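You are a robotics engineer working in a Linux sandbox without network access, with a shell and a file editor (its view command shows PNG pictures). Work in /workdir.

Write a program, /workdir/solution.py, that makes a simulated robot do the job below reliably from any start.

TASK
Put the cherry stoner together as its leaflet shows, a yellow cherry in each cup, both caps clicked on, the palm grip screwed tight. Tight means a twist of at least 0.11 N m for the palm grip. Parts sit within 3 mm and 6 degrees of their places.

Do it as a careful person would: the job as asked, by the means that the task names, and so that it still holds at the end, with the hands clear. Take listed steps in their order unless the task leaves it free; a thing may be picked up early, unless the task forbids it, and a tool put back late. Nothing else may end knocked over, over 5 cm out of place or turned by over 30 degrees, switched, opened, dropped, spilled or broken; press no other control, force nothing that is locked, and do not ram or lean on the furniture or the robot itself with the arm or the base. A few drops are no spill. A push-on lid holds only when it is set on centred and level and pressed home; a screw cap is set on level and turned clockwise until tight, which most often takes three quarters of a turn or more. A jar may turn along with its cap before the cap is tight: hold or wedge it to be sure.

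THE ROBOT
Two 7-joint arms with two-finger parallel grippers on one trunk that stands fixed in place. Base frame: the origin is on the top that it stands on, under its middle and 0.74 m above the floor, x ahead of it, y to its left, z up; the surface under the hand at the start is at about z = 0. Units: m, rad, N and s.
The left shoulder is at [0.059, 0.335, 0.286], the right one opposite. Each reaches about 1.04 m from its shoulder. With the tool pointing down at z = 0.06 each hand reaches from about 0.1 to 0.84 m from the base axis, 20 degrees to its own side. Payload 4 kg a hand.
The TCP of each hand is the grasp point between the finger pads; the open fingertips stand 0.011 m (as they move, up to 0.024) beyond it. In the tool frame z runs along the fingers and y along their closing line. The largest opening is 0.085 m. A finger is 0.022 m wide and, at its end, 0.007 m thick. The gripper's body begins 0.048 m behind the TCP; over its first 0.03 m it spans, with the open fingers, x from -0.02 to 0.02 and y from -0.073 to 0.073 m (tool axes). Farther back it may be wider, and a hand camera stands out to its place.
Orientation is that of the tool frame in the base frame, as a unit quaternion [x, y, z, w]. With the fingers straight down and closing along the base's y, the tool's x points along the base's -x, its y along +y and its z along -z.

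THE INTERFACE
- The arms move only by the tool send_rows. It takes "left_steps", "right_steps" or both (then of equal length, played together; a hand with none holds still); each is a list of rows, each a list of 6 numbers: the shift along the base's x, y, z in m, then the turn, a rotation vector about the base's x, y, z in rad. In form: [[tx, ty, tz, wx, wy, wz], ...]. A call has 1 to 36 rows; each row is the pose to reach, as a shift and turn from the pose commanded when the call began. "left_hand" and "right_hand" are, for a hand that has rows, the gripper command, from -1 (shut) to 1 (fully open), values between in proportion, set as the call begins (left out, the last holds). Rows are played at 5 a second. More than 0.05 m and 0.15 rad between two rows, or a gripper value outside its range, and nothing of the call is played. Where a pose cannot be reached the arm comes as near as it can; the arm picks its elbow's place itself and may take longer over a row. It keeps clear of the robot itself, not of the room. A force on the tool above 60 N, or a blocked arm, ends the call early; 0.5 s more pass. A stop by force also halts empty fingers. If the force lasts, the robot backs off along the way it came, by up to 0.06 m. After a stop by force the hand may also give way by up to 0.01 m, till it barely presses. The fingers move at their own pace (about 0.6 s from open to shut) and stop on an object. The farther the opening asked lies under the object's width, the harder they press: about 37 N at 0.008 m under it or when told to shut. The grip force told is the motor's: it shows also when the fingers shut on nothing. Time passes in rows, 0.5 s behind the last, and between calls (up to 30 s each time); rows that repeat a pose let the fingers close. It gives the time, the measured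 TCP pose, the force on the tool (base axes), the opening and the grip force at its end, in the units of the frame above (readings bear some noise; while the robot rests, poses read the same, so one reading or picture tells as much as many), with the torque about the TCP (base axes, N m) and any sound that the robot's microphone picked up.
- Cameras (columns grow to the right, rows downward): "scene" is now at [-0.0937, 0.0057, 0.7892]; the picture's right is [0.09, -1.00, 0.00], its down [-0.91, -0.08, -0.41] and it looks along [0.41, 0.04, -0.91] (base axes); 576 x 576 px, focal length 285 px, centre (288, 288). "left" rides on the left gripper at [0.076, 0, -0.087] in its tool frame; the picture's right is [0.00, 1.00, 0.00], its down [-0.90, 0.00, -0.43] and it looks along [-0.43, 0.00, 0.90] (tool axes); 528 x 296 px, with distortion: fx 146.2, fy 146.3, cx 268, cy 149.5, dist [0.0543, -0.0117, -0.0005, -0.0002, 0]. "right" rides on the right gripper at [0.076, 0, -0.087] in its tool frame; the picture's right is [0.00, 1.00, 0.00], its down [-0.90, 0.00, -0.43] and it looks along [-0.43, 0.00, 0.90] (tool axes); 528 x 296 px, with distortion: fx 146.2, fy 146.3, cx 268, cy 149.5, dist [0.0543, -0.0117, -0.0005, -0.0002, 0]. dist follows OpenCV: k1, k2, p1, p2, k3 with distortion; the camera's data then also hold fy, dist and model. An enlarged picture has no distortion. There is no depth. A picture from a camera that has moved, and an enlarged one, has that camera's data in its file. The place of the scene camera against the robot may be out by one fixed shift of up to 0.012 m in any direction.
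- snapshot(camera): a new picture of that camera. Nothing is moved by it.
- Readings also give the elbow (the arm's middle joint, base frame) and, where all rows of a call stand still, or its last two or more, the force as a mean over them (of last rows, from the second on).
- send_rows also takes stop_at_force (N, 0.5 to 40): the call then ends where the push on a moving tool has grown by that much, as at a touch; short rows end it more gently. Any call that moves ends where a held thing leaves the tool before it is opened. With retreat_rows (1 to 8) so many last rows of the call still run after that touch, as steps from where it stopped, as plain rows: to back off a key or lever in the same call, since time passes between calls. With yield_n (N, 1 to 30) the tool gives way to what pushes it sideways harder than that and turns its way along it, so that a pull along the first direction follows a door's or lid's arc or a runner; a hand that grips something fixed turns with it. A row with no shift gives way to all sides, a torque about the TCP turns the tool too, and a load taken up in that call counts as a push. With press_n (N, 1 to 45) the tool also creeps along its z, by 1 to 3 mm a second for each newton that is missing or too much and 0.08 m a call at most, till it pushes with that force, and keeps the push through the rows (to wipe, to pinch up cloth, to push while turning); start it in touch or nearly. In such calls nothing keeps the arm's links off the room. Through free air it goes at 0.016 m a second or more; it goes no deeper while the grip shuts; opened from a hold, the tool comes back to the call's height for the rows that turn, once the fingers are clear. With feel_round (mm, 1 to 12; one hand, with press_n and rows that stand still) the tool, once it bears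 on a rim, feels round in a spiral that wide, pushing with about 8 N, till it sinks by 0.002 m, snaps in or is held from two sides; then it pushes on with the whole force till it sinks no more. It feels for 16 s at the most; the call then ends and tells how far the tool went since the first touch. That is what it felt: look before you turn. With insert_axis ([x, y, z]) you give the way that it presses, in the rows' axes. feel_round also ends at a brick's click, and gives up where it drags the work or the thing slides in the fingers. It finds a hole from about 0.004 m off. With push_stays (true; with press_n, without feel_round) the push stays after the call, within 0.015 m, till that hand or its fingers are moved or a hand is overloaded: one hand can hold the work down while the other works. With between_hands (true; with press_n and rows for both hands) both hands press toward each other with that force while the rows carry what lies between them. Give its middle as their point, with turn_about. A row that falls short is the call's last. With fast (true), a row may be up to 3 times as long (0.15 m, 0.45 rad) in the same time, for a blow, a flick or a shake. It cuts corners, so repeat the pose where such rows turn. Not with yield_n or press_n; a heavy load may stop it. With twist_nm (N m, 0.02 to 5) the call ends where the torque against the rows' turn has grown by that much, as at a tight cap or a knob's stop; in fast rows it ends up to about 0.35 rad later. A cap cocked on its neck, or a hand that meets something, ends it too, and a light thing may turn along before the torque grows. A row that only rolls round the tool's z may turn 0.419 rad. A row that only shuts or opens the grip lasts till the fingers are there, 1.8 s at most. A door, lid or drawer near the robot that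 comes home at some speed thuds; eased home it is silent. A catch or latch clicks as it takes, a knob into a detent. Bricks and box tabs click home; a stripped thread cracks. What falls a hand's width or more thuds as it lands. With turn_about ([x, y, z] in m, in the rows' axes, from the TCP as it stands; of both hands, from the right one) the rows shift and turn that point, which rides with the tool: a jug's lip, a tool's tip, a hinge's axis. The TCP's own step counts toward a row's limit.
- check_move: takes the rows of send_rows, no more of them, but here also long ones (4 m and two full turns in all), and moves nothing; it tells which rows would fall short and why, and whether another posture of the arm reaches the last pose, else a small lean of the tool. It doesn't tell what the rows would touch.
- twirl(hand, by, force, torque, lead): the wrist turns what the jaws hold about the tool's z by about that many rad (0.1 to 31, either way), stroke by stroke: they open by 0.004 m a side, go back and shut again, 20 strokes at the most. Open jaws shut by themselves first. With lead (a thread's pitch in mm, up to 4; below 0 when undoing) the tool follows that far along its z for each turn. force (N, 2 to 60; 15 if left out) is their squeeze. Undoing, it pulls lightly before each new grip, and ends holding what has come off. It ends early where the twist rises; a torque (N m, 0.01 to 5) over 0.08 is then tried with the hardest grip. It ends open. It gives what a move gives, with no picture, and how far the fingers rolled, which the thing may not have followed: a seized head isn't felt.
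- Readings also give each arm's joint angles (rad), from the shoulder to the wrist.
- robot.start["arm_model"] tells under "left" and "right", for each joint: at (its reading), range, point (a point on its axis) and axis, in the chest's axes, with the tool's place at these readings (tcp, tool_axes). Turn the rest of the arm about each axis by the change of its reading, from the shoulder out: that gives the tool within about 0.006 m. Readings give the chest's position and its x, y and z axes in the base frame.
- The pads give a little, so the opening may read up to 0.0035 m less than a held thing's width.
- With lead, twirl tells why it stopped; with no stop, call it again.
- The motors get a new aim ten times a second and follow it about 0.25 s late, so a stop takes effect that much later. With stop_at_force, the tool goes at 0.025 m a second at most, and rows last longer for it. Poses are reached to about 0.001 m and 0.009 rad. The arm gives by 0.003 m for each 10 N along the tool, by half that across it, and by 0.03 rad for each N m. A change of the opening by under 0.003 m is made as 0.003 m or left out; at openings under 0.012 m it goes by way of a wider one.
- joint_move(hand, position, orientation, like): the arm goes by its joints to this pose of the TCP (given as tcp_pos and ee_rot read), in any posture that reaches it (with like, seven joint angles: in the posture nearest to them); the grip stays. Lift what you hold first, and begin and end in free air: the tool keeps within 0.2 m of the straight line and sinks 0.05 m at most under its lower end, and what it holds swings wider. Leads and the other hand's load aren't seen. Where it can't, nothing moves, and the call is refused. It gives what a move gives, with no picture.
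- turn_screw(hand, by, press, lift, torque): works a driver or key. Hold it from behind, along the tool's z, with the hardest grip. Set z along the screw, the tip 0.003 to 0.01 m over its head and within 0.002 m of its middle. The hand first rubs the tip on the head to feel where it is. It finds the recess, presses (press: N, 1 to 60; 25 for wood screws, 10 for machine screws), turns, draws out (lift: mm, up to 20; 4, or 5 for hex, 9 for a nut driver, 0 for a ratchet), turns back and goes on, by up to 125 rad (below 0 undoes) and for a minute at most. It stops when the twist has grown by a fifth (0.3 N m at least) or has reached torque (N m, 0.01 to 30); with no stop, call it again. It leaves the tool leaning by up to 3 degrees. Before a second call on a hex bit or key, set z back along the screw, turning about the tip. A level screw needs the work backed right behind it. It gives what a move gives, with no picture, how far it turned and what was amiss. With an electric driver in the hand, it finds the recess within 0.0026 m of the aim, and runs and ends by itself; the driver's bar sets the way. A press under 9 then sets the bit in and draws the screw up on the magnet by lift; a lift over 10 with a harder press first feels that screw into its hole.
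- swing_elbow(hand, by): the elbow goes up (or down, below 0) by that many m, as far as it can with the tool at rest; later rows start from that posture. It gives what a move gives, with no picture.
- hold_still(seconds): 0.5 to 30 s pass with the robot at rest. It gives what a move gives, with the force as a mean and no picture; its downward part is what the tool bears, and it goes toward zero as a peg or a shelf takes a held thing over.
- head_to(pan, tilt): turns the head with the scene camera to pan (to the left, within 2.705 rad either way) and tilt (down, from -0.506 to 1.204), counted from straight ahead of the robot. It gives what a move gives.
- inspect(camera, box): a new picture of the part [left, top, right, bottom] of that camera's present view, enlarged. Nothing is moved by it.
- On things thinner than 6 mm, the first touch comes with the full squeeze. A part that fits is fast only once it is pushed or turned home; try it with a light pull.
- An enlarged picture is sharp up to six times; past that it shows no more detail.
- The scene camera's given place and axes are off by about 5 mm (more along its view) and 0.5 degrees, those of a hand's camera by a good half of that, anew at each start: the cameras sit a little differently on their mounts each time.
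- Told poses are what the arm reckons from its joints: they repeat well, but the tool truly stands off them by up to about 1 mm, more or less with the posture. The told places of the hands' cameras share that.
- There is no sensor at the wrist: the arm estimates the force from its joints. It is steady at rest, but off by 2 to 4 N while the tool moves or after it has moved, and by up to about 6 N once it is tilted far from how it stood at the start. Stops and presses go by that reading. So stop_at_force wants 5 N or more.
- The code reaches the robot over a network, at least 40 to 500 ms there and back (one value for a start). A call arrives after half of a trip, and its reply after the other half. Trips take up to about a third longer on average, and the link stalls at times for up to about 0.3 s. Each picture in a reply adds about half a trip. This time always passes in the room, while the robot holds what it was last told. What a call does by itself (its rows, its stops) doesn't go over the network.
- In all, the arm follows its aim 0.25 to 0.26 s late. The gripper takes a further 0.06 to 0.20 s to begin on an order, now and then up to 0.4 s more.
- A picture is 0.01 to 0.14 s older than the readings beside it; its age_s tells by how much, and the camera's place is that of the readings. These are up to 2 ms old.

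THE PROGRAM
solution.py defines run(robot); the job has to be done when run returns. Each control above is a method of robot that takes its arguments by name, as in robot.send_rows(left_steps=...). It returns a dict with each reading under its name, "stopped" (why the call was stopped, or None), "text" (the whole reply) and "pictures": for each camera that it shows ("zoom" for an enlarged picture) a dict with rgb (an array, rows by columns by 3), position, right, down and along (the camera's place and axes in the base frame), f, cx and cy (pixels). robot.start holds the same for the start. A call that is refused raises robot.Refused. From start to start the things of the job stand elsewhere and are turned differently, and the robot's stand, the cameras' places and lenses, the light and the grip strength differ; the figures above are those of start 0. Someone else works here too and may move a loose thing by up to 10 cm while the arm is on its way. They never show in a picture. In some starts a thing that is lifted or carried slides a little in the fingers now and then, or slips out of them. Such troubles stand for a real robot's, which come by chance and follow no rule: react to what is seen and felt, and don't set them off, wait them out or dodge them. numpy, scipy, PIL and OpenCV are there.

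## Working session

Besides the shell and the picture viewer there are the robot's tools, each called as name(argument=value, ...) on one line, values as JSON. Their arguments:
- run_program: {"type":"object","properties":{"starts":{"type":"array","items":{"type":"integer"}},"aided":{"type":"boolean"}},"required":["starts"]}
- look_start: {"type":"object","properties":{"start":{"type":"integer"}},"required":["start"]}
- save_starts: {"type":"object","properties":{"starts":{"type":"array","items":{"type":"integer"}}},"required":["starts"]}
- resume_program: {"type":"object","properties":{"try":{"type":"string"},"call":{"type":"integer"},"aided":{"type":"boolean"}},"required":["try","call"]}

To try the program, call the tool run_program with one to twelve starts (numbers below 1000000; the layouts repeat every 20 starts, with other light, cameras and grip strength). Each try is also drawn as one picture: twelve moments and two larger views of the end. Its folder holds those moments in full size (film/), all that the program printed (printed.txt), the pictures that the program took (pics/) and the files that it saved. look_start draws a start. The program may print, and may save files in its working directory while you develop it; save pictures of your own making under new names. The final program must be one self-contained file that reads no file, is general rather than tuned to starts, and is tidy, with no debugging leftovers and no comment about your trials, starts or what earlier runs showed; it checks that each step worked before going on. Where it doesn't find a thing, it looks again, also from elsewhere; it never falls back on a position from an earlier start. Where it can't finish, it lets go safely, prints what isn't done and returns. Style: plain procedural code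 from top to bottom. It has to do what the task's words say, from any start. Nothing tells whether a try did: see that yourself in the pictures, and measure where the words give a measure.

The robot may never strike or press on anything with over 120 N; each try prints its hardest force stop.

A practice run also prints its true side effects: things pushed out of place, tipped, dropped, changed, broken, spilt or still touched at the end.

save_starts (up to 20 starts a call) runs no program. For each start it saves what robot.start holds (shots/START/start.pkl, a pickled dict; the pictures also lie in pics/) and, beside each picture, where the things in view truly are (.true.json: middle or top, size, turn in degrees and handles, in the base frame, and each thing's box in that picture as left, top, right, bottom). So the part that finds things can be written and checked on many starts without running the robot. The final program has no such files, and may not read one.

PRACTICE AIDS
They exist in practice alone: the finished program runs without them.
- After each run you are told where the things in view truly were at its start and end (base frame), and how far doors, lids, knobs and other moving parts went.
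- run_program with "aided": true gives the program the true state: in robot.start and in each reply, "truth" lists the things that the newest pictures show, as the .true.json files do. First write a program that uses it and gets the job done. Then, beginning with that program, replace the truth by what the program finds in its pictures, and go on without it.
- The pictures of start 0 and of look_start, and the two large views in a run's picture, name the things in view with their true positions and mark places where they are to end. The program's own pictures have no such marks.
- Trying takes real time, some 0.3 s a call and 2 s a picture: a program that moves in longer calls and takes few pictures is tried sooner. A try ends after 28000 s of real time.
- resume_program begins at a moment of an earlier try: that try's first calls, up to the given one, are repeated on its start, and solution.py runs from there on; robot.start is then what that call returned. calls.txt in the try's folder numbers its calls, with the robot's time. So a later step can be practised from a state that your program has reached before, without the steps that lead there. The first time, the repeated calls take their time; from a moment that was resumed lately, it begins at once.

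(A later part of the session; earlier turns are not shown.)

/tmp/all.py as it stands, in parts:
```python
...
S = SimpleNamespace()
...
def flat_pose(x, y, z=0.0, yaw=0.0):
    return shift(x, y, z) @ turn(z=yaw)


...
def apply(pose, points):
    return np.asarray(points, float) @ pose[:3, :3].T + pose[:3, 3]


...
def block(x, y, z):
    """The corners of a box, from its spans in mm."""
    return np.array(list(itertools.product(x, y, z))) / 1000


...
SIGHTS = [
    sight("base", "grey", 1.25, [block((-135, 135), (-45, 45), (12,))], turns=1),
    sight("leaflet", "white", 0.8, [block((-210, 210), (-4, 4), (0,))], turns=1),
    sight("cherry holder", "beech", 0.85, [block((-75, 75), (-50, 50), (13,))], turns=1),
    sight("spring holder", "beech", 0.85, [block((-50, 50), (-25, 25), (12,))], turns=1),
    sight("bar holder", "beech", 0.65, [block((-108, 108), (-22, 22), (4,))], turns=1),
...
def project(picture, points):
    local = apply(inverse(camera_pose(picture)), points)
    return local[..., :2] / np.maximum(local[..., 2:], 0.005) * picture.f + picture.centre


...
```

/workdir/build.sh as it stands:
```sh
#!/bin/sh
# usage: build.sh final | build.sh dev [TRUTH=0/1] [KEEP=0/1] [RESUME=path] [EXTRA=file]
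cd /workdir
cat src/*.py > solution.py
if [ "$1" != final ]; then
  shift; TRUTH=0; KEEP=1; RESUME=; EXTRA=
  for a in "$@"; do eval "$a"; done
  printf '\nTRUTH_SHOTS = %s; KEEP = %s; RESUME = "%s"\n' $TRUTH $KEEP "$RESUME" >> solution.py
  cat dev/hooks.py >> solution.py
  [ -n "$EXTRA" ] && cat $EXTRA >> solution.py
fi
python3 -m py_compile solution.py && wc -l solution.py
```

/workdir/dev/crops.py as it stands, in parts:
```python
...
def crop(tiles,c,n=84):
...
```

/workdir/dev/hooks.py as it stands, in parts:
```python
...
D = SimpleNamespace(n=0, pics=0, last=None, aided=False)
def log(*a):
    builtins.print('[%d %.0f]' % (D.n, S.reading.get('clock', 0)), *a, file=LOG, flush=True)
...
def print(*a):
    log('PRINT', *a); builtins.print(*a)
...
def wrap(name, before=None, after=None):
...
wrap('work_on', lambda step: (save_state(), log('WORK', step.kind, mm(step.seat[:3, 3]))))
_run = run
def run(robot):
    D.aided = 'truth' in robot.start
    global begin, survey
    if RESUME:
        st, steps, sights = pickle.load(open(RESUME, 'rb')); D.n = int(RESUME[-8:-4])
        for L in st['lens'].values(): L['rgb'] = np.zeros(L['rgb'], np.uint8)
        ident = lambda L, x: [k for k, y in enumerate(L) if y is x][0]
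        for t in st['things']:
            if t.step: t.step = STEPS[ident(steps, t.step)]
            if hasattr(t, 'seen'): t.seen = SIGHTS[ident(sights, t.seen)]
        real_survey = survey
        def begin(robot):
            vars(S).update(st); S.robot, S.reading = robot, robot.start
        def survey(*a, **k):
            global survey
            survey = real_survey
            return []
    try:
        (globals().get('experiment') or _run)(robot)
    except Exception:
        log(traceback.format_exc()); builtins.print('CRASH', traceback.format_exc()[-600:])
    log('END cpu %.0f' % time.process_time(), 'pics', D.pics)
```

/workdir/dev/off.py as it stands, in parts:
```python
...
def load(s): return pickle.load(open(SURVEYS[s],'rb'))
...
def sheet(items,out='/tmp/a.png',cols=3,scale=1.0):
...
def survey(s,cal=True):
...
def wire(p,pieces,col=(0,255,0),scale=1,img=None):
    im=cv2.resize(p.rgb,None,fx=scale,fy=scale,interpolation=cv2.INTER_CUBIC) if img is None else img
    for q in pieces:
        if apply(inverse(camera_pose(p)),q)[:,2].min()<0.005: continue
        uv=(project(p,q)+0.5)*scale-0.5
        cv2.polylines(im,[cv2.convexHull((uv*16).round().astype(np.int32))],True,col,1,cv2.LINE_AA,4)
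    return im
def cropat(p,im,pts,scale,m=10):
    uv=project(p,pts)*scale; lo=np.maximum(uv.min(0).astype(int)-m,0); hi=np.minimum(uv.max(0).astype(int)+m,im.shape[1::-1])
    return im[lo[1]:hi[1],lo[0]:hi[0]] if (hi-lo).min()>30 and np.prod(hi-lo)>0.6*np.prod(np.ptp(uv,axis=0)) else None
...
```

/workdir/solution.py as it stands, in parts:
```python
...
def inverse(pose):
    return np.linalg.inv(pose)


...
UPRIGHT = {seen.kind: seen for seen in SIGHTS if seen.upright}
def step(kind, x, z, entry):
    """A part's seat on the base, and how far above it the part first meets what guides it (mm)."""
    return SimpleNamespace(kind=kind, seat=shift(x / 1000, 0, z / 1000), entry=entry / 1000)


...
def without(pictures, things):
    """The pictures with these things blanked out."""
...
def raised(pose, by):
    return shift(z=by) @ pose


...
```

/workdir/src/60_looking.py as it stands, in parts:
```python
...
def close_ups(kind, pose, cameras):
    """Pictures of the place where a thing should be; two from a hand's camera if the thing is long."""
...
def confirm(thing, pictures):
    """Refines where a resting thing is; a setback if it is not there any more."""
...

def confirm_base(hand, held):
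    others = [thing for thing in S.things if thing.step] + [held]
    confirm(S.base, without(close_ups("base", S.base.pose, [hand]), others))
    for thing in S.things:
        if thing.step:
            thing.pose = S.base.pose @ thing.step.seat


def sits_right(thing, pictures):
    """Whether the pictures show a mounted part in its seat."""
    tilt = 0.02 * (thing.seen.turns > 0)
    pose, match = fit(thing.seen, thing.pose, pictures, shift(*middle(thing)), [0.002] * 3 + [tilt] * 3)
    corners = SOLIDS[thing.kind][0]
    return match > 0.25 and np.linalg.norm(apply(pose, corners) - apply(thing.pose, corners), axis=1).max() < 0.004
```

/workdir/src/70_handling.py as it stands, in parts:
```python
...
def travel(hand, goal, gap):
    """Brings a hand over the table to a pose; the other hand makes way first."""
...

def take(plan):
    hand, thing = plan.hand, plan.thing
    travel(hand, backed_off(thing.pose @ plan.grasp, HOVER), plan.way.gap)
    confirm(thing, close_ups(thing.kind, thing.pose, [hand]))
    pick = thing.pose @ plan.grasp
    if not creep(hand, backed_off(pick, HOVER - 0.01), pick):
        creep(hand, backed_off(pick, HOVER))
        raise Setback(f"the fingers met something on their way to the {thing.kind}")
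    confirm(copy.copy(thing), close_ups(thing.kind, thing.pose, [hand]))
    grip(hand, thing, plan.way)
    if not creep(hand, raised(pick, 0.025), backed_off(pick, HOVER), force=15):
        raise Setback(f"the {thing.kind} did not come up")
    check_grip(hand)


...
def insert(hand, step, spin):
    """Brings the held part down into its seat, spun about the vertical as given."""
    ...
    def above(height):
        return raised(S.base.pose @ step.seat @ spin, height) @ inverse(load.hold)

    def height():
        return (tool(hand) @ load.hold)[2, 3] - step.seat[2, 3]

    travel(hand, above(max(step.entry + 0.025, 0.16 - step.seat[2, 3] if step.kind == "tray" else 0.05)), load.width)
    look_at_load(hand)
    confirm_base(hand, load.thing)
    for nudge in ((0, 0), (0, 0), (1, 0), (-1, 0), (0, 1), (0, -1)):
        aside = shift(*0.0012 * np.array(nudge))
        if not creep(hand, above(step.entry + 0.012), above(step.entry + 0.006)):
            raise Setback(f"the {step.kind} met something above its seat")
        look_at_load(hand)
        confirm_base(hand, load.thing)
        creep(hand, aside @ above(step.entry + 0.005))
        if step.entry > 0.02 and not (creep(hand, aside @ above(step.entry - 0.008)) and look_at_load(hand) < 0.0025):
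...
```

run_program(starts=[7,9], aided=true)

```text
start 7: the program ran to its end; ended at 781 s after 672 calls; force stops 0; side effects: none; picture: runs/012_start7/film.png
truly, at the start (base frame, m): stone tray middle [0.479, 0.259, 0.012], turned 90.0 degrees; cup plate middle [0.253, -0.02, 0.005], turned -90.0 degrees; yellow cherry middle [0.413, 0.204, 0.012], turned -179.0 degrees; yellow cherry middle [0.286, 0.055, 0.012], turned 4.0 degrees; yellow cherry middle [0.193, -0.054, 0.012], turned 171.0 degrees; yellow cherry middle [0.143, 0.09, 0.012], turned 125.0 degrees; yellow cherry middle [0.29, 0.35, 0.012], turned 160.0 degrees; yellow cherry middle [0.177, -0.009, 0.012], turned -131.0 degrees; return spring middle [0.174, -0.275, 0.028], turned -155.0 degrees; return spring middle [0.214, -0.336, 0.028], turned 169.0 degrees; punch bar middle [0.497, 0.011, 0.037], turned -94.0 degrees; post cap middle [0.501, -0.208, 0.01], turned 125.0 degrees; post cap middle [0.281, -0.264, 0.01], turned -104.0 degrees; palm grip middle [0.216, -0.197, 0.017], turned -33.0 degrees; cherry stoner leaflet middle [0.647, -0.02, 0.133], turned -90.0 degrees; stoner base middle [0.358, -0.02, 0.068], turned -90.0 degrees
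truly, at the end (base frame, m): stone tray middle [0.358, -0.02, 0.029], turned 90.0 degrees; cup plate middle [0.253, -0.02, 0.005], turned -90.0 degrees; yellow cherry middle [0.413, 0.204, 0.012], turned -179.0 degrees; yellow cherry middle [0.286, 0.055, 0.012], turned 4.0 degrees; yellow cherry middle [0.193, -0.054, 0.012], turned 171.0 degrees; yellow cherry middle [0.143, 0.09, 0.012], turned 125.0 degrees; yellow cherry middle [0.29, 0.35, 0.012], turned 160.0 degrees; yellow cherry middle [0.177, -0.009, 0.012], turned -131.0 degrees; return spring middle [0.174, -0.275, 0.028], turned -155.0 degrees; return spring middle [0.214, -0.336, 0.028], turned 169.0 degrees; punch bar middle [0.497, 0.011, 0.037], turned -94.0 degrees; post cap middle [0.501, -0.208, 0.01], turned 125.0 degrees; post cap middle [0.281, -0.264, 0.01], turned -104.0 degrees; palm grip middle [0.216, -0.197, 0.017], turned -33.0 degrees; blue chive pot middle [0.438, -0.535, 0.057], turned -90.0 degrees; orange basil pot middle [0.388, -0.445, 0.046], turned -90.0 degrees
Setback: the base is not where it was.
Setback: no tray can be found.
Setback: no tray can be found.
Setback: no tray can be found.
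Setback: no tray can be found.
Setback: no tray can be found.
Setback: no tray can be found.
Setback: no tray can be found.
Not done: tray, plate, cherry, cherry, cherry, cherry, cherry, cherry, spring, spring, bar, cap, cap, palm grip

start 9: the program ran to its end; ended at 891 s after 672 calls; force stops 0; side effects: none; picture: runs/012_start9/film.png
truly, at the start (base frame, m): stone tray middle [0.488, 0.385, 0.012], turned -133.0 degrees; cup plate middle [0.17, -0.001, 0.005], turned 91.0 degrees; yellow cherry middle [0.277, 0.433, 0.012], turned 172.0 degrees; yellow cherry middle [0.05, 0.233, 0.012], turned 55.0 degrees; yellow cherry middle [0.332, 0.479, 0.012], turned -149.0 degrees; yellow cherry middle [0.147, 0.338, 0.012], turned -75.0 degrees; yellow cherry middle [0.251, 0.214, 0.012], turned -87.0 degrees; yellow cherry middle [0.168, 0.281, 0.012], turned 12.0 degrees; return spring middle [0.477, -0.149, 0.028], turned 171.0 degrees; return spring middle [0.43, -0.052, 0.028], turned 170.0 degrees; punch bar middle [0.456, 0.137, 0.037], turned -87.0 degrees; post cap middle [0.275, -0.111, 0.01], turned 85.0 degrees; post cap middle [0.256, -0.292, 0.01], turned 13.0 degrees; palm grip middle [0.157, -0.224, 0.017], turned 110.0 degrees; cherry holder middle [0.318, 0.34, 0.007], turned -90.0 degrees; cherry stoner leaflet middle [0.623, 0.017, 0.133], turned -96.0 degrees
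truly, at the end (base frame, m): stone tray middle [0.358, 0.081, 0.029], turned -90.0 degrees; cup plate middle [0.17, -0.001, 0.005], turned 91.0 degrees; yellow cherry middle [0.277, 0.433, 0.012], turned 172.0 degrees; yellow cherry middle [0.05, 0.233, 0.012], turned 55.0 degrees; yellow cherry middle [0.332, 0.479, 0.012], turned -149.0 degrees; yellow cherry middle [0.147, 0.338, 0.012], turned -75.0 degrees; yellow cherry middle [0.251, 0.214, 0.012], turned -87.0 degrees; yellow cherry middle [0.168, 0.281, 0.012], turned 12.0 degrees; return spring middle [0.477, -0.149, 0.028], turned 171.0 degrees; return spring middle [0.43, -0.052, 0.028], turned 170.0 degrees; punch bar middle [0.456, 0.137, 0.037], turned -87.0 degrees; post cap middle [0.256, -0.292, 0.01], turned 13.0 degrees; palm grip middle [0.157, -0.224, 0.017], turned 110.0 degrees; planter tank middle [0.433, -0.66, 0.034], turned -90.0 degrees; herb planter leaflet middle [0.647, -0.66, 0.133], turned -90.0 degrees; blue chive pot middle [0.438, -0.435, 0.057], turned -90.0 degrees
Setback: the base is not where it was.
Setback: no tray can be found.
Setback: no tray can be found.
Setback: no tray can be found.
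Setback: no tray can be found.
Setback: no tray can be found.
Setback: no tray can be found.
Setback: no tray can be found.
Not done: tray, plate, cherry, cherry, cherry, cherry, cherry, cherry, spring, spring, bar, cap, cap, palm grip
```

```bash
cd /workdir; grep -v "rows.*_hand.: 1.0" runs/012_start7/log.txt | head -50 | cut -c1-330
```

```text
[48 29] calibrate (np.float64(0.13292882000508371), 2159) 4.5s
[48 29] stock missing [] 24.2s clutter 115 [('base', [356, -20, 0], 1.77), ('tray', [480, 260, 0], 1.63), ('plate', [252, -19, 0], 1.82), ('leaflet', [556, -18, 0], 1.17), ('bar', [496, 11, 9], 1.74), ('cherry holder', [317, 240, 0], 1.45), ('spring holder', [427, -270, 0], 1.43), ('hidden bar holder', [496, 11, 0], 0.0), ('palm
[48 29] WORK tray [0.0, 0.0, 12.0]
[48 29]  plan tray 0.0s ('left', 'cost 0.37', (0, 0, 0), 'gap', 66.0, 'from', [480.3, 260.3, 0.0], 'to', [356.8, -20.2, 12.0])
[49 61]    rows left 13 {'left_hand': 0.55} -> [479.9, 260.5, 99.8] gap 66.3 F [0.0, 1.6, -0.6] sw 0.06 
[50 62]    rows left 1 {'stop_at_force': 8.0} -> [479.6, 260.1, 96.7] gap 66.3 F [0.4, 1.1, -0.5] sw 0.06 
[53 62]   confirm tray match 0.93 moved [-1.0, -0.6, -0.0] turned [-0.0, -0.0, 0.1] (2 pics to #42) TRUE-belief [-0.4, -0.7, -0.0] tilt 0 dyaw 0.3
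[54 66]    rows left 3 {'stop_at_force': 8.0} -> [479.1, 260.1, 26.8] gap 66.3 F [0.3, 0.9, -0.7] sw 0.06 
[57 66]   confirm tray match 0.93 moved [-0.2, -0.1, -0.0] turned [-0.0, -0.0, 0.0] (2 pics to #44) TRUE-belief [-0.2, -0.7, -0.0] tilt 0 dyaw 0.3
[58 68]    rows left 1 {'left_hand': -1.0} -> [479.5, 260.2, 27.2] gap 47.9 F [1.0, 0.3, -0.2] sw 0.06 
[59 72]    rows left 2 {'stop_at_force': 15} -> [479.4, 260.1, 96.6] gap 47.9 F [-0.6, 1.3, -0.7] sw 0.06 
[60 74]    rows left 12 {} -> [356.4, -21.0, 186.3] gap 47.9 F [0.3, 1.7, -1.4] sw 0.10 
[64 74]   load tray match 0.90 moved [0.0, -0.4, 1.5] turned [-0.4, 0.0, 0.1] (3 pics to #47) TRUE-belief [0.6, 0.3, -2.1] tilt 0 dyaw 0.3
[66 74]   confirm FAILED base match 0.00 moved [0.0, 0.0, 0.0] turned [0.0, 0.0, 0.0] (2 pics to #49)
[66 74] PRINT Setback: the base is not where it was.
[67 76]    rows left 1 {'left_hand': 0.34} -> [356.7, -20.6, 186.5] gap 57.1 F [0.1, 1.6, -0.3] sw 0.10 {'heard': 'thud'}
[68 79]    rows left 2 {'stop_at_force': 8.0} -> [356.6, -20.3, 237.0] gap 57.1 F [-0.4, 1.0, -0.6] sw 0.10 
[116 109] stock missing ['tray'] 21.7s clutter 89 [('base', [356, -20, 0], 1.29), ('plate', [252, -19, 0], 1.82), ('leaflet', [556, -21, 0], 1.15), ('bar', [496, 11, 9], 1.75), ('cherry holder', [317, 240, 0], 1.45), ('spring holder', [427, -270, 0], 1.43), ('hidden bar holder', [496, 11, 0], 0.0), ('palm grip', [215, -197, 0], 
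[154 152] stock missing ['tray'] 35.5s clutter 105 [('base', [357, -20, 0], 1.34), ('plate', [252, -19, 0], 1.83), ('leaflet', [557, -20, 0], 1.15), ('bar', [496, 11, 8], 1.8), ('cherry holder', [317, 240, 0], 1.44), ('spring holder', [427, -270, 0], 1.43), ('hidden bar holder', [496, 11, 0], 0.0), ('palm grip', [215, -197, 0], 
[154 152] WORK tray [0.0, 0.0, 12.0]
[154 152] PRINT Setback: no tray can be found.
[202 208] stock missing ['tray'] 21.7s clutter 96 [('base', [356, -20, 0], 1.28), ('plate', [252, -19, 0], 1.82), ('leaflet', [556, -20, 0], 1.15), ('bar', [496, 11, 8], 1.75), ('cherry holder', [317, 240, 0], 1.45), ('spring holder', [427, -270, 0], 1.4), ('hidden bar holder', [496, 11, 0], 0.0), ('palm grip', [215, -197, 0], 1
[240 250] stock missing ['tray'] 35.2s clutter 119 [('base', [357, -20, 0], 1.33), ('plate', [252, -19, 0], 1.83), ('leaflet', [557, -20, 0], 1.16), ('bar', [496, 11, 8], 1.8), ('cherry holder', [317, 240, 0], 1.45), ('spring holder', [427, -270, 0], 1.42), ('hidden bar holder', [496, 11, 0], 0.0), ('palm grip', [215, -197, 0], 
[240 250] WORK tray [0.0, 0.0, 12.0]
[240 250] PRINT Setback: no tray can be found.
[288 307] stock missing ['tray'] 21.9s clutter 93 [('base', [356, -20, 0], 1.29), ('plate', [252, -19, 0], 1.82), ('leaflet', [556, -20, 0], 1.15), ('bar', [496, 11, 8], 1.76), ('cherry holder', [317, 240, 0], 1.44), ('spring holder', [427, -270, 0], 1.42), ('hidden bar holder', [496, 11, 0], 0.0), ('palm grip', [215, -197, 0], 
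[326 351] stock missing ['tray'] 34.2s clutter 112 [('base', [357, -20, 0], 1.34), ('plate', [252, -19, 0], 1.82), ('leaflet', [557, -20, 0], 1.15), ('bar', [496, 11, 8], 1.8), ('cherry holder', [317, 241, 0], 1.44), ('spring holder', [427, -270, 0], 1.43), ('hidden bar holder', [496, 11, 0], 0.0), ('palm grip', [215, -197, 0], 
[326 351] WORK tray [0.0, 0.0, 12.0]
[326 351] PRINT Setback: no tray can be found.
[374 407] stock missing ['tray'] 21.2s clutter 95 [('base', [356, -20, 0], 1.28), ('plate', [252, -19, 0], 1.82), ('leaflet', [556, -20, 0], 1.15), ('bar', [496, 11, 8], 1.75), ('cherry holder', [317, 240, 0], 1.45), ('spring holder', [427, -270, 0], 1.41), ('hidden bar holder', [496, 11, 0], 0.0), ('palm grip', [215, -197, 0], 
[412 450] stock missing ['tray'] 33.9s clutter 111 [('base', [357, -20, 0], 1.34), ('plate', [252, -19, 0], 1.82), ('leaflet', [557, -20, 0], 1.14), ('bar', [496, 11, 8], 1.8), ('cherry holder', [317, 240, 0], 1.44), ('spring holder', [427, -270, 0], 1.42), ('hidden bar holder', [496, 11, 0], 0.0), ('palm grip', [215, -197, 0], 
[412 450] WORK tray [0.0, 0.0, 12.0]
[412 450] PRINT Setback: no tray can be found.
[460 506] stock missing ['tray'] 22.7s clutter 93 [('base', [356, -20, 0], 1.28), ('plate', [252, -19, 0], 1.82), ('leaflet', [556, -20, 0], 1.15), ('bar', [496, 11, 8], 1.75), ('cherry holder', [317, 240, 0], 1.45), ('spring holder', [427, -270, 0], 1.43), ('hidden bar holder', [496, 11, 0], 0.0), ('palm grip', [215, -197, 0], 
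[498 550] stock missing ['tray'] 33.5s clutter 112 [('base', [357, -20, 0], 1.33), ('plate', [252, -19, 0], 1.82), ('leaflet', [557, -20, 0], 1.14), ('bar', [496, 11, 9], 1.8), ('cherry holder', [317, 240, 0], 1.45), ('spring holder', [427, -270, 0], 1.43), ('hidden bar holder', [496, 11, 0], 0.0), ('palm grip', [215, -197, 0], 
[498 550] WORK tray [0.0, 0.0, 12.0]
[498 550] PRINT Setback: no tray can be found.
[546 606] stock missing ['tray'] 22.9s clutter 96 [('base', [356, -20, 0], 1.29), ('plate', [252, -19, 0], 1.82), ('leaflet', [556, -20, 0], 1.16), ('bar', [496, 11, 8], 1.75), ('cherry holder', [317, 240, 0], 1.45), ('spring holder', [427, -270, 0], 1.41), ('hidden bar holder', [496, 11, 0], 0.0), ('palm grip', [215, -197, 0], 
[584 650] stock missing ['tray'] 33.8s clutter 113 [('base', [357, -20, 0], 1.34), ('plate', [252, -19, 0], 1.83), ('leaflet', [557, -20, 0], 1.16), ('bar', [496, 11, 8], 1.8), ('cherry holder', [317, 240, 0], 1.44), ('spring holder', [427, -270, 0], 1.43), ('hidden bar holder', [496, 11, 0], 0.0), ('palm grip', [215, -197, 0], 
[584 650] WORK tray [0.0, 0.0, 12.0]
[584 650] PRINT Setback: no tray can be found.
[632 706] stock missing ['tray'] 22.2s clutter 99 [('base', [356, -20, 0], 1.29), ('plate', [252, -19, 0], 1.82), ('leaflet', [556, -20, 0], 1.15), ('bar', [496, 11, 9], 1.75), ('cherry holder', [317, 240, 0], 1.45), ('spring holder', [427, -270, 0], 1.42), ('hidden bar holder', [496, 11, 0], 0.0), ('palm grip', [215, -197, 0], 
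[670 749] stock missing ['tray'] 34.4s clutter 119 [('base', [357, -20, 0], 1.33), ('plate', [252, -19, 0], 1.83), ('leaflet', [557, -20, 0], 1.14), ('bar', [496, 11, 9], 1.8), ('cherry holder', [317, 240, 0], 1.45), ('spring holder', [427, -270, 0], 1.42), ('hidden bar holder', [496, 11, 0], 0.0), ('palm grip', [215, -197, 0], 
[670 749] WORK tray [0.0, 0.0, 12.0]
[670 749] PRINT Setback: no tray can be found.
[672 781] PRINT Not done: tray, plate, cherry, cherry, cherry, cherry, cherry, cherry, spring, spring, bar, cap, cap, palm grip
[672 781] END cpu 441 pics 553
```

```bash
cd /workdir && cat > dev/fv.py <<'EOF'
# view fit records: python3 dev/fv.py run n [n...]
exec(open('/workdir/dev/off.py').read())
def loadfit(path):
    d=pickle.load(open(path,'rb')); S.mount=d['mount']; pics=[]
    for q in d['pictures']:
        rgb=cv2.imdecode(q['rgb'],cv2.IMREAD_COLOR)
        p=SimpleNamespace(camera=q['camera'],rgb=rgb,told=q['told'],f=q['f'],centre=q['centre'],wood=q['wood'],look=None)
        p.clear=np.unpackbits(q['clear'])[:rgb.shape[0]*rgb.shape[1]].reshape(rgb.shape[:2])>0
        red, green, blue = cv2.split(np.log(cv2.GaussianBlur(p.rgb.astype(np.float32), (0, 0), 0.8) + 12))
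        p.tints=(np.dstack([green, red - green, green - blue])-p.wood).astype(np.float32); pics.append(p)
    d['pictures']=pics; return d
def draw(d,scale=1):
    out=[]; seen=SIGHTS[d['seen']]
    for p in d['pictures']:
        im=p.rgb.copy(); im[~p.clear]=im[~p.clear]*0.6+np.array([0,0,60])
        im=cv2.resize(im,None,fx=scale,fy=scale,interpolation=cv2.INTER_CUBIC)
        wire(p,[apply(d['after'],f) for f in seen.faces+seen.holes],(0,255,0),scale,im); out.append(im)
    return out
if __name__=='__main__':
    run=glob.glob('runs/'+sys.argv[1]+'*')[0]; items=[]
    for n in sys.argv[2:]:
        d=loadfit('%s/fit%04d.pkl'%(run,int(n)))
        items+=[('%s %s %.2f'%(n,d['kind'],d['match']),cv2.resize(im,(528,int(528*im.shape[0]/im.shape[1]))) if im.shape[0]<im.shape[1] else cv2.resize(im,(296,296))) for im in draw(d)]
    sheet(items,cols=3)
EOF
ls runs/012_start7/*.pkl | head -8; python3 dev/fv.py 012_start7 52 63 66
```

```text
runs/012_start7/fit0052.pkl
runs/012_start7/fit0056.pkl
runs/012_start7/fit0063.pkl
runs/012_start7/fit0066.pkl
runs/012_start7/state0048.pkl
runs/012_start7/state0154.pkl
runs/012_start7/state0240.pkl
runs/012_start7/state0326.pkl
```

View /tmp/a.png

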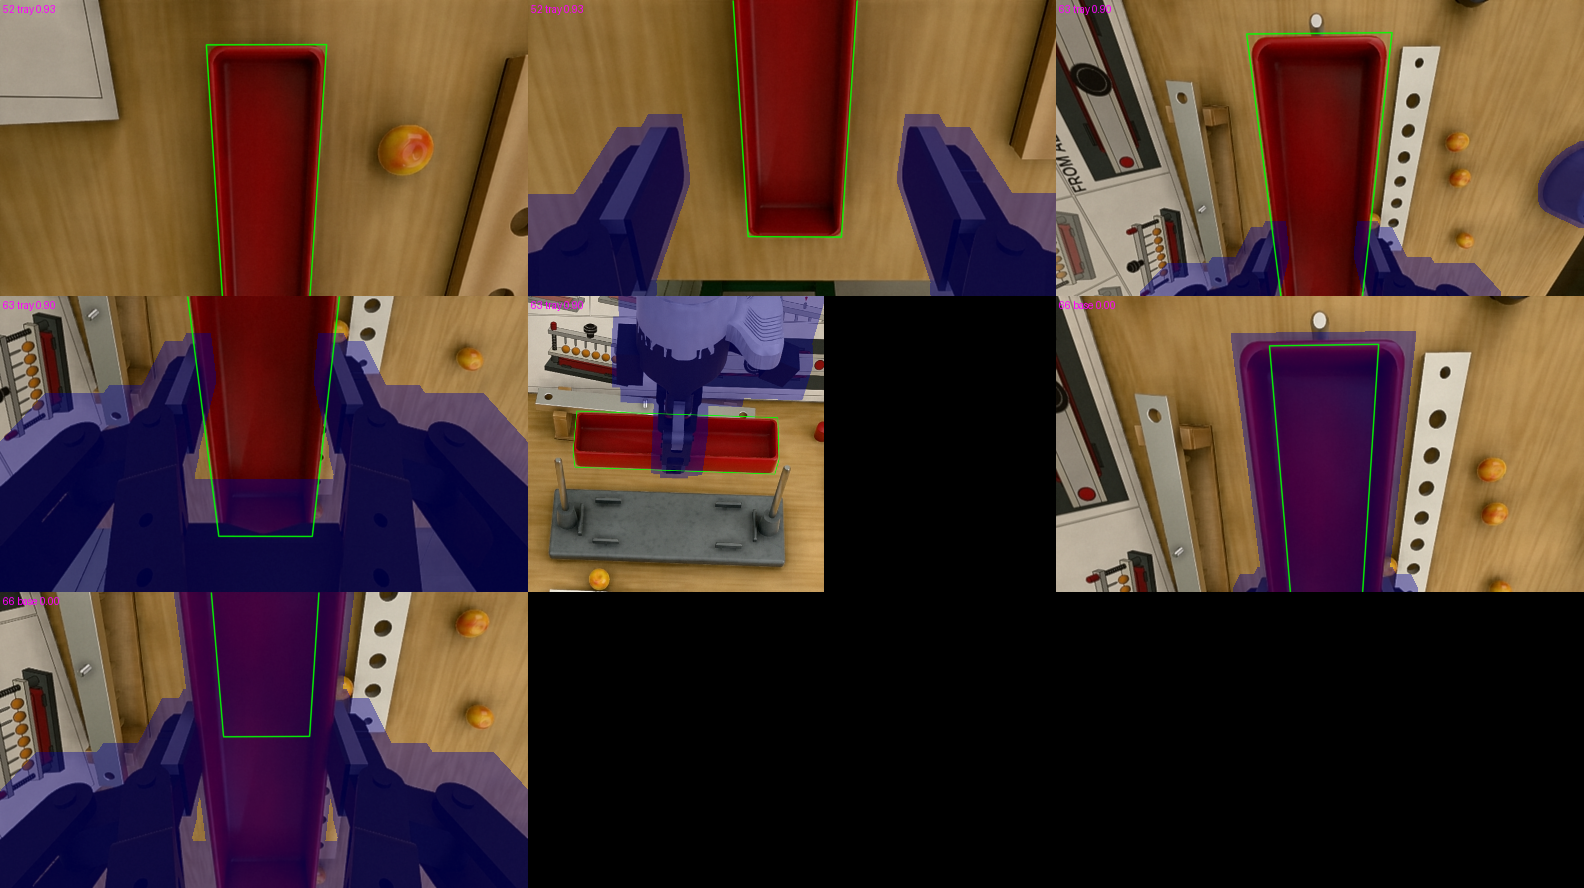

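```bash
cd /workdir && python3 - <<'EOF'
import re
p='src/60_looking.py'; s=open(p).read()
a=s.index('def confirm_base'); b=s.index('def sits_right')
s=s[:a]+'''def confirm_base(hand):
    """Refines where the base is as this hand sees it from here, unless its load hides the base."""
    covering = [thing for thing in S.things if thing.step] + [load.thing for load in S.load.values() if load]
    try:
        confirm(S.base, without(close_ups("base", S.base.pose, [hand]), covering))
    except Setback:
        confirm(copy.copy(S.base), without(close_ups("base", S.base.pose, ["scene"]), covering))
    for thing in S.things:
        if thing.step:
            thing.pose = S.base.pose @ thing.step.seat


'''+s[b:]
open(p,'w').write(s)
p='src/70_handling.py'; s=open(p).read()
s=s.replace('confirm_base(hand, load.thing)','confirm_base(hand)')
s=s.replace('''    take(plan)
    insert(hand, step, spin)''','''    if UPRIGHT[step.kind].turns:
        travel(hand, raised(plan.target, 0.16 - step.seat[2, 3]) @ inverse(plan.way.hold), plan.way.gap)
        confirm_base(hand)
    take(plan)
    insert(hand, step, spin)''')
open(p,'w').write(s)
p='dev/hooks.py'; s=open(p).read()
s=s.replace("_run = run\n","""class Stop(BaseException): pass
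def _stop(*a, **k):
    D.setbacks = getattr(D, 'setbacks', 0) + 1
    if D.setbacks >= STOP: raise Stop()
wrap('free_hands', _stop)
_run = run
""").replace("    except Exception:\n","    except Stop: log('STOP')\n    except Exception:\n")
open(p,'w').write(s)
p='build.sh'; s=open(p).read()
s=s.replace("EXTRA=\n","EXTRA=; STOP=1\n").replace("""RESUME = "%s"\\n' $TRUTH $KEEP "$RESUME\"""","""RESUME = "%s"; STOP = %s\\n' $TRUTH $KEEP "$RESUME" $STOP""")
open(p,'w').write(s)
EOF
./build.sh dev TRUTH=1 RESUME=/workdir/runs/012_start7/state0048.pkl; grep TRUTH_SHOTS solution.py | head -1
```

```text
1467 solution.py
TRUTH_SHOTS = 1; KEEP = 1; RESUME = "/workdir/runs/012_start7/state0048.pkl"; STOP = 1
```

resume_program(try="012_start7", call=48, aided=true)

```text
start 7: the program ran to its end; ended at 87 s after 84 calls; force stops 0; side effects: stoner tray is still touched; picture: runs/013_start7/film.png
truly, at the start (base frame, m): stone tray middle [0.479, 0.259, 0.012], turned 90.0 degrees; cup plate middle [0.253, -0.02, 0.005], turned -90.0 degrees; yellow cherry middle [0.413, 0.204, 0.012], turned -179.0 degrees; yellow cherry middle [0.286, 0.055, 0.012], turned 4.0 degrees; yellow cherry middle [0.193, -0.054, 0.012], turned 171.0 degrees; yellow cherry middle [0.143, 0.09, 0.012], turned 125.0 degrees; yellow cherry middle [0.29, 0.35, 0.012], turned 160.0 degrees; yellow cherry middle [0.177, -0.009, 0.012], turned -131.0 degrees; return spring middle [0.174, -0.275, 0.028], turned -155.0 degrees; return spring middle [0.214, -0.336, 0.028], turned 169.0 degrees; punch bar middle [0.497, 0.011, 0.037], turned -94.0 degrees; post cap middle [0.501, -0.208, 0.01], turned 125.0 degrees; post cap middle [0.281, -0.264, 0.01], turned -104.0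 degrees; palm grip middle [0.216, -0.197, 0.017], turned -33.0 degrees; cherry stoner leaflet middle [0.647, -0.02, 0.133], turned -90.0 degrees; stoner base middle [0.358, -0.02, 0.068], turned -90.0 degrees
truly, at the end (base frame, m): stone tray middle [0.358, -0.02, 0.029], turned 90.0 degrees; cup plate middle [0.253, -0.02, 0.005], turned -90.0 degrees; yellow cherry middle [0.413, 0.204, 0.012], turned -179.0 degrees; yellow cherry middle [0.286, 0.055, 0.012], turned 4.0 degrees; yellow cherry middle [0.193, -0.054, 0.012], turned 171.0 degrees; yellow cherry middle [0.143, 0.09, 0.012], turned 125.0 degrees; yellow cherry middle [0.29, 0.35, 0.012], turned 160.0 degrees; yellow cherry middle [0.177, -0.009, 0.012], turned -131.0 degrees; return spring middle [0.174, -0.275, 0.028], turned -155.0 degrees; return spring middle [0.214, -0.336, 0.028], turned 169.0 degrees; punch bar middle [0.497, 0.011, 0.037], turned -94.0 degrees; post cap middle [0.501, -0.208, 0.01], turned 125.0 degrees; post cap middle [0.281, -0.264, 0.01], turned -104.0 degrees; palm grip middle [0.216, -0.197, 0.017], turned -33.0 degrees; stoner base middle [0.358, -0.02, 0.068], turned -90.0 degrees; punch bar holder middle [0.497, 0.011, 0.023], turned -94.0 degrees
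Setback: the tray does not go into its seat.
```

```bash
cd /workdir; cat $(ls -d runs/* | tail -1)/log.txt | cut -c1-230 | head -120
```

```text
[48 29] WORK tray [0.0, 0.0, 12.0]
[48 29]  plan tray 0.0s ('left', 'cost 0.37', (0, 0, 0), 'gap', 66.0, 'from', [480.3, 260.3, 0.0], 'to', [356.8, -20.2, 12.0])
[49 34]    rows left 22 {'left_hand': 0.55} -> [356.4, -20.2, 186.5] gap 66.3 F [0.7, 0.6, -1.1] sw 0.14 
[52 34]   confirm base match 0.90 moved [0.8, 1.2, 0.0] turned [0.0, 0.0, 0.0] (2 pics to #2) TRUE-belief [0.4, -1.0, -0.0] tilt 0 dyaw 0.1
[53 38]    rows left 11 {'left_hand': 0.55} -> [479.9, 261.3, 145.2] gap 66.3 F [0.3, 0.4, -0.8] sw 0.10 
[54 40]    rows left 2 {'stop_at_force': 8.0} -> [480.4, 260.1, 96.2] gap 66.3 F [1.1, 0.7, -1.0] sw 0.11 
[57 40]   confirm tray match 0.93 moved [-1.0, -0.4, -0.0] turned [-0.0, -0.0, 0.1] (2 pics to #4) TRUE-belief [-0.3, -0.9, -0.0] tilt 0 dyaw 0.3
[58 44]    rows left 3 {'stop_at_force': 8.0} -> [479.3, 259.5, 26.6] gap 66.3 F [-0.8, 0.3, -0.2] sw 0.10 
[61 44]   confirm tray match 0.93 moved [-0.0, 0.0, -0.0] turned [-0.0, -0.0, 0.0] (2 pics to #6) TRUE-belief [-0.3, -0.9, -0.0] tilt 0 dyaw 0.3
[62 46]    rows left 1 {'left_hand': -1.0} -> [479.4, 259.4, 26.8] gap 47.9 F [-0.6, 0.6, -0.1] sw 0.10 
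[63 50]    rows left 2 {'stop_at_force': 15} -> [478.8, 260.2, 96.9] gap 47.9 F [-0.6, 1.1, -0.3] sw 0.10 
[64 53]    rows left 12 {} -> [357.6, -19.3, 186.6] gap 47.9 F [-0.1, 1.5, -1.4] sw 0.15 
[68 53]   load tray match 0.90 moved [-0.1, -0.1, 2.1] turned [-0.1, 0.0, -0.1] (3 pics to #9) TRUE-belief [0.5, -0.6, -2.0] tilt 0 dyaw 0.3
[70 53]   confirm FAILED base match 0.00 moved [0.0, 0.0, 0.0] turned [0.0, 0.0, 0.0] (2 pics to #11)
[72 53]   confirm base match 0.90 moved [0.2, -0.5, -0.0] turned [-0.0, -0.0, -0.2] (1 pics to #12) TRUE-belief [0.2, -0.6, -0.0] tilt 0 dyaw 0.2
[73 60]    rows left 4 {'stop_at_force': 8.0} -> [357.5, -18.6, 51.1] gap 47.9 F [0.5, 0.1, -0.3] sw 0.14 
[77 60]   load tray match 0.90 moved [0.2, 0.0, -1.0] turned [0.1, 0.0, 0.0] (3 pics to #15) TRUE-belief [0.5, -0.3, -0.5] tilt 0 dyaw 0.3
[80 60]   confirm base match 0.95 moved [-0.3, -0.0, 0.0] turned [-0.0, -0.0, 0.1] (2 pics to #17) TRUE-belief [0.7, -1.0, -0.0] tilt 0 dyaw -0.1
[81 62]    rows left 1 {'stop_at_force': 8.0} -> [357.5, -18.4, 51.5] gap 47.9 F [0.5, 0.0, -0.3] sw 0.14 
[82 63]    rows left 1 {'stop_at_force': 8.0} -> [358.1, -18.8, 43.9] gap 47.9 F [-0.4, 0.8, 4.3] sw 0.14 {'stopped': "stopped in row 1 (left hand): the force on the tool changed by as much as was asked; the commanded pose now lie
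[83 64]    rows left 2 {'stop_at_force': 8.0} -> [356.4, -18.6, 52.0] gap 47.9 F [-0.3, -0.7, -0.9] sw 0.14 
[87 64]   load tray match 0.90 moved [-0.1, -0.3, -0.3] turned [-0.3, -0.0, -0.1] (3 pics to #20) TRUE-belief [0.7, -0.1, -0.0] tilt 0 dyaw -0.2
[90 64]   confirm base match 0.95 moved [0.2, 0.0, 0.0] turned [-0.0, -0.0, -0.0] (2 pics to #22) TRUE-belief [0.5, -1.0, -0.0] tilt 0 dyaw -0.0
[91 66]    rows left 1 {'stop_at_force': 8.0} -> [357.1, -18.5, 52.2] gap 47.9 F [0.3, -0.1, -1.1] sw 0.14 
[92 68]    rows left 1 {'stop_at_force': 8.0} -> [357.6, -19.7, 43.8] gap 47.9 F [0.0, 0.6, 0.5] sw 0.14 {'stopped': "stopped in row 1 (left hand): the force on the tool changed by as much as was asked; the commanded pose now lies
[93 69]    rows left 2 {'stop_at_force': 8.0} -> [356.9, -18.1, 52.8] gap 47.9 F [-0.3, 1.2, 0.3] sw 0.14 
[97 69]   load tray match 0.90 moved [0.0, 0.2, 0.2] turned [-0.2, 0.0, 0.0] (3 pics to #25) TRUE-belief [0.1, -0.8, -1.0] tilt 0 dyaw -0.1
[100 69]   confirm base match 0.95 moved [-0.1, -0.0, 0.0] turned [-0.0, -0.0, -0.0] (2 pics to #27) TRUE-belief [0.6, -1.0, -0.0] tilt 0 dyaw -0.0
[101 71]    rows left 1 {'stop_at_force': 8.0} -> [359.1, -19.1, 52.0] gap 47.9 F [-1.0, 1.1, 0.4] sw 0.14 
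[102 72]    rows left 1 {'stop_at_force': 8.0} -> [358.7, -19.3, 43.4] gap 47.9 F [-0.4, 1.5, 1.5] sw 0.14 {'stopped': "stopped in row 1 (left hand): the force on the tool changed by as much as was asked; the commanded pose now li
[103 74]    rows left 2 {'stop_at_force': 8.0} -> [357.8, -18.4, 53.4] gap 47.9 F [0.6, 0.1, -1.0] sw 0.14 
[107 74]   load tray match 0.89 moved [-0.1, -0.1, -0.5] turned [-0.2, 0.0, -0.0] (3 pics to #30) TRUE-belief [0.4, -0.5, -0.2] tilt 0 dyaw 0.1
[110 74]   confirm base match 0.95 moved [0.0, 0.0, 0.0] turned [-0.0, -0.0, 0.0] (2 pics to #32) TRUE-belief [0.6, -1.0, -0.0] tilt 0 dyaw -0.1
[111 76]    rows left 1 {'stop_at_force': 8.0} -> [355.4, -18.9, 52.2] gap 47.9 F [0.2, 0.3, -0.2] sw 0.14 
[112 77]    rows left 1 {'stop_at_force': 8.0} -> [357.1, -19.4, 43.7] gap 47.9 F [1.0, 0.9, 0.8] sw 0.14 {'stopped': "stopped in row 1 (left hand): the force on the tool changed by as much as was asked; the commanded pose now lie
[113 79]    rows left 2 {'stop_at_force': 8.0} -> [356.7, -17.8, 52.8] gap 47.9 F [0.4, 0.7, -1.0] sw 0.14 
[117 79]   load tray match 0.86 moved [0.2, 0.5, 0.3] turned [-0.0, 0.0, 0.0] (3 pics to #35) TRUE-belief [0.2, -0.8, -0.9] tilt 1 dyaw -0.1
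[120 79]   confirm base match 0.95 moved [0.2, 0.0, 0.0] turned [-0.0, -0.0, -0.0] (2 pics to #37) TRUE-belief [0.4, -1.0, -0.0] tilt 0 dyaw -0.1
[121 81]    rows left 1 {'stop_at_force': 8.0} -> [356.8, -17.6, 51.7] gap 47.9 F [0.9, 0.9, -1.0] sw 0.14 
[122 82]    rows left 1 {'stop_at_force': 8.0} -> [357.3, -18.8, 43.7] gap 47.9 F [0.2, 1.5, -0.2] sw 0.14 {'stopped': "stopped in row 1 (left hand): the force on the tool changed by as much as was asked; the commanded pose now li
[123 84]    rows left 2 {'stop_at_force': 8.0} -> [357.0, -18.5, 52.7] gap 47.9 F [0.0, 1.1, 0.2] sw 0.14 
[127 84]   load tray match 0.88 moved [-0.0, -0.3, 0.0] turned [-0.1, 0.0, -0.0] (3 pics to #40) TRUE-belief [-0.0, -0.7, -0.8] tilt 0 dyaw -0.1
[130 84]   confirm base match 0.95 moved [-0.3, -0.0, 0.0] turned [-0.0, -0.0, 0.0] (2 pics to #42) TRUE-belief [0.7, -1.0, -0.0] tilt 0 dyaw -0.1
[131 85]    rows left 1 {'stop_at_force': 8.0} -> [357.2, -20.7, 52.1] gap 47.9 F [-0.5, 0.4, -1.5] sw 0.14 
[132 87]    rows left 1 {'stop_at_force': 8.0} -> [357.4, -20.2, 43.5] gap 47.9 F [-0.2, 0.1, 1.2] sw 0.14 {'stopped': "stopped in row 1 (left hand): the force on the tool changed by as much as was asked; the commanded pose now li
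[132 87] PRINT Setback: the tray does not go into its seat.
[132 87] STOP
[132 87] END cpu 2 pics 42
```

```bash
cd /workdir && ls runs/013_start7/film | tail -5; python3 - <<'EOF'
import json
d=json.load(open('start0/pics/000_scene.true.json')) if __import__('os').path.exists('start0/pics/000_scene.true.json') else json.load(open('shots/0/pics/000_scene.true.json'))
print({k:v for k,v in d.items() if k!='things'})
print([t for t in d['things'] if 'base' in t['name']])
EOF
python3 dev/fv.py 013_start7 51 79 129
```

```text
07_60s.png
08_70s.png
09_75s.png
10_87s.png
11_87s.png
{'time_s': 0.0}
[]
```

View /tmp/a.png

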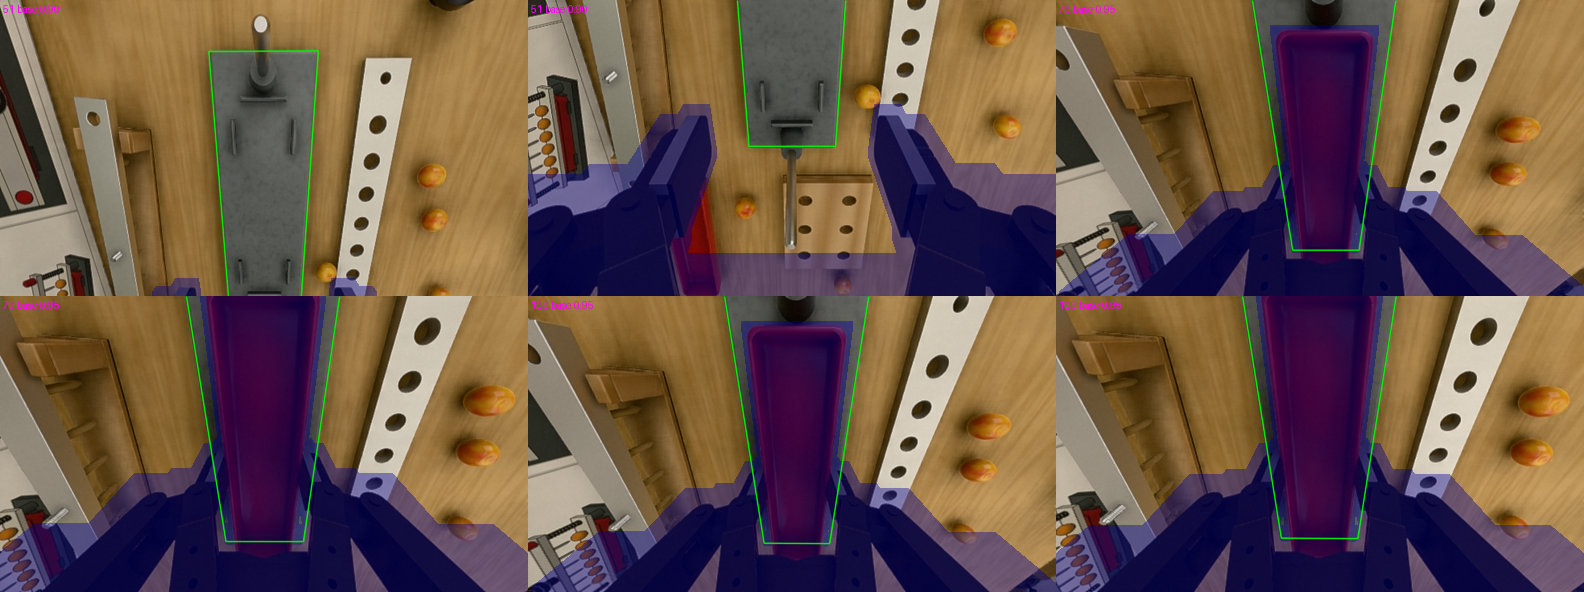

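```bash
cd /workdir && python3 - <<'EOF'
from PIL import Image
im=Image.open('runs/013_start7/film.png'); print(im.size)
w,h=im.size
im.crop((0,int(h*0.55),w,h)).save('/tmp/a.png')
EOF
cat dev/show.py | head -30
```

```text
(1280, 1000)
exec(open('/workdir/dev/off.py').read())
# args: start:x,y,z(mm):radius:look ...
items=[]
for a in sys.argv[1:]:
    s,c,R,look=a.split(':'); s=int(s); c=np.array([float(v) for v in c.split(',')])/1000; R=float(R)/1000
    V=survey(s); A=grid(c-R,c+R,R/75); P=sum(V,[])
    known,cl=pickle.load(open(f'/tmp/world{s}.pkl','rb'))
    row=[(a,agreed(P,look,A,c[2])[::-1,::-1])]; row2=[]
    for i,v in enumerate(V):
        im=np.zeros(A.shape+(3,),np.float32); lk=np.zeros(A.shape,np.float32)
        for p in v:
            w=from_above(p,p.clear,A,c[2])>0.99
            if w.any(): im[w]=from_above(p,p.rgb,A,c[2])[w]; lk[w]=from_above(p,likeness(p,look),A,c[2])[w]
        if (im.sum(2)>0).mean()>.4 and len(row)<11: row+=[(i,im[::-1,::-1].astype(np.uint8)),(i,lk[::-1,::-1])]
    items+=row+[('',np.zeros((5,5)))]*(11-len(row))
sheet(items,cols=11)
```

View /tmp/a.png

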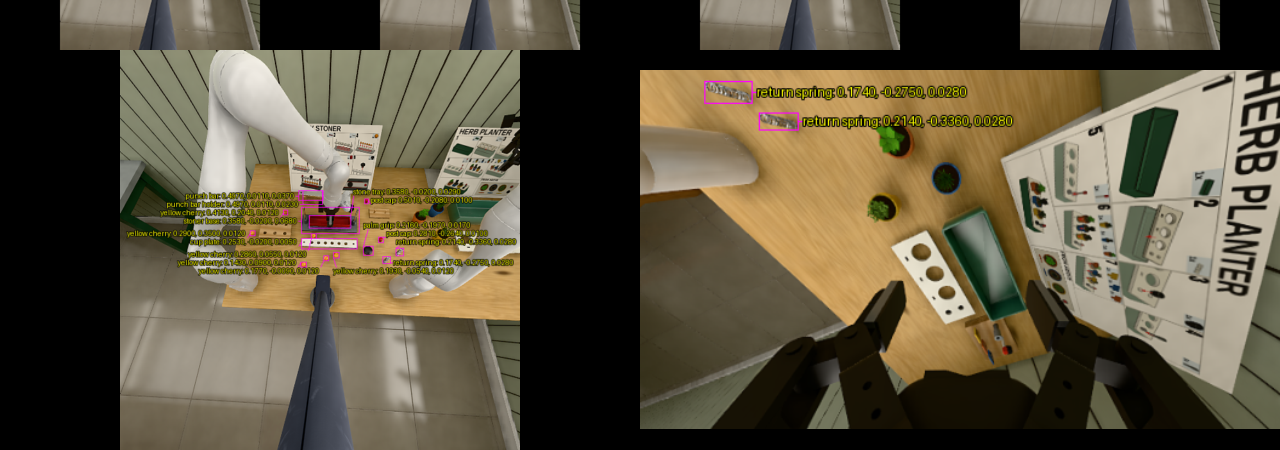

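```bash
cd /workdir && cat > /tmp/t.py <<'EOF'
exec(open('/workdir/dev/off.py').read())
items=[]
for s in (27,):
    V=survey(s); base=flat_pose(.358,-.02,0,np.pi/2)
    for i,v in enumerate(V):
        for p in v:
            for end in (-1,1):
                pts=apply(base,block((end*45,end*125),(-35,35),(12,25)))
                uv=project(p,pts)
                if (uv.min(0)>0).all() and (uv.max(0)<p.rgb.shape[1::-1]).all() and np.ptp(uv,axis=0).max()>90:
                    c=cropat(p,cv2.resize(p.rgb,None,fx=3,fy=3,interpolation=cv2.INTER_CUBIC),pts,3)
                    if c is not None: items.append((i,(np.clip(c/255.*1.5,0,1))))
print(len(items)); sheet(items[:8],cols=4)
EOF
python3 /tmp/t.py; ls runs/002_start0/pics runs/003_start0/pics | head -30 | tr '\n' ' '
```

```text
9
runs/002_start0/pics: 000_left.json 000_left.png 000_right.json 000_right.png 000_scene.json 000_scene.png 001_zoom.json 001_zoom.png 002_zoom.json 002_zoom.png 003_zoom.json 003_zoom.png 004_zoom.json 004_zoom.png 005_zoom.json 005_zoom.png 006_zoom.json 006_zoom.png 007_zoom.json 007_zoom.png 008_zoom.json 008_zoom.png  runs/003_start0/pics: 000_left.json 000_left.png 000_right.json 000_right.png 000_scene.json 
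```

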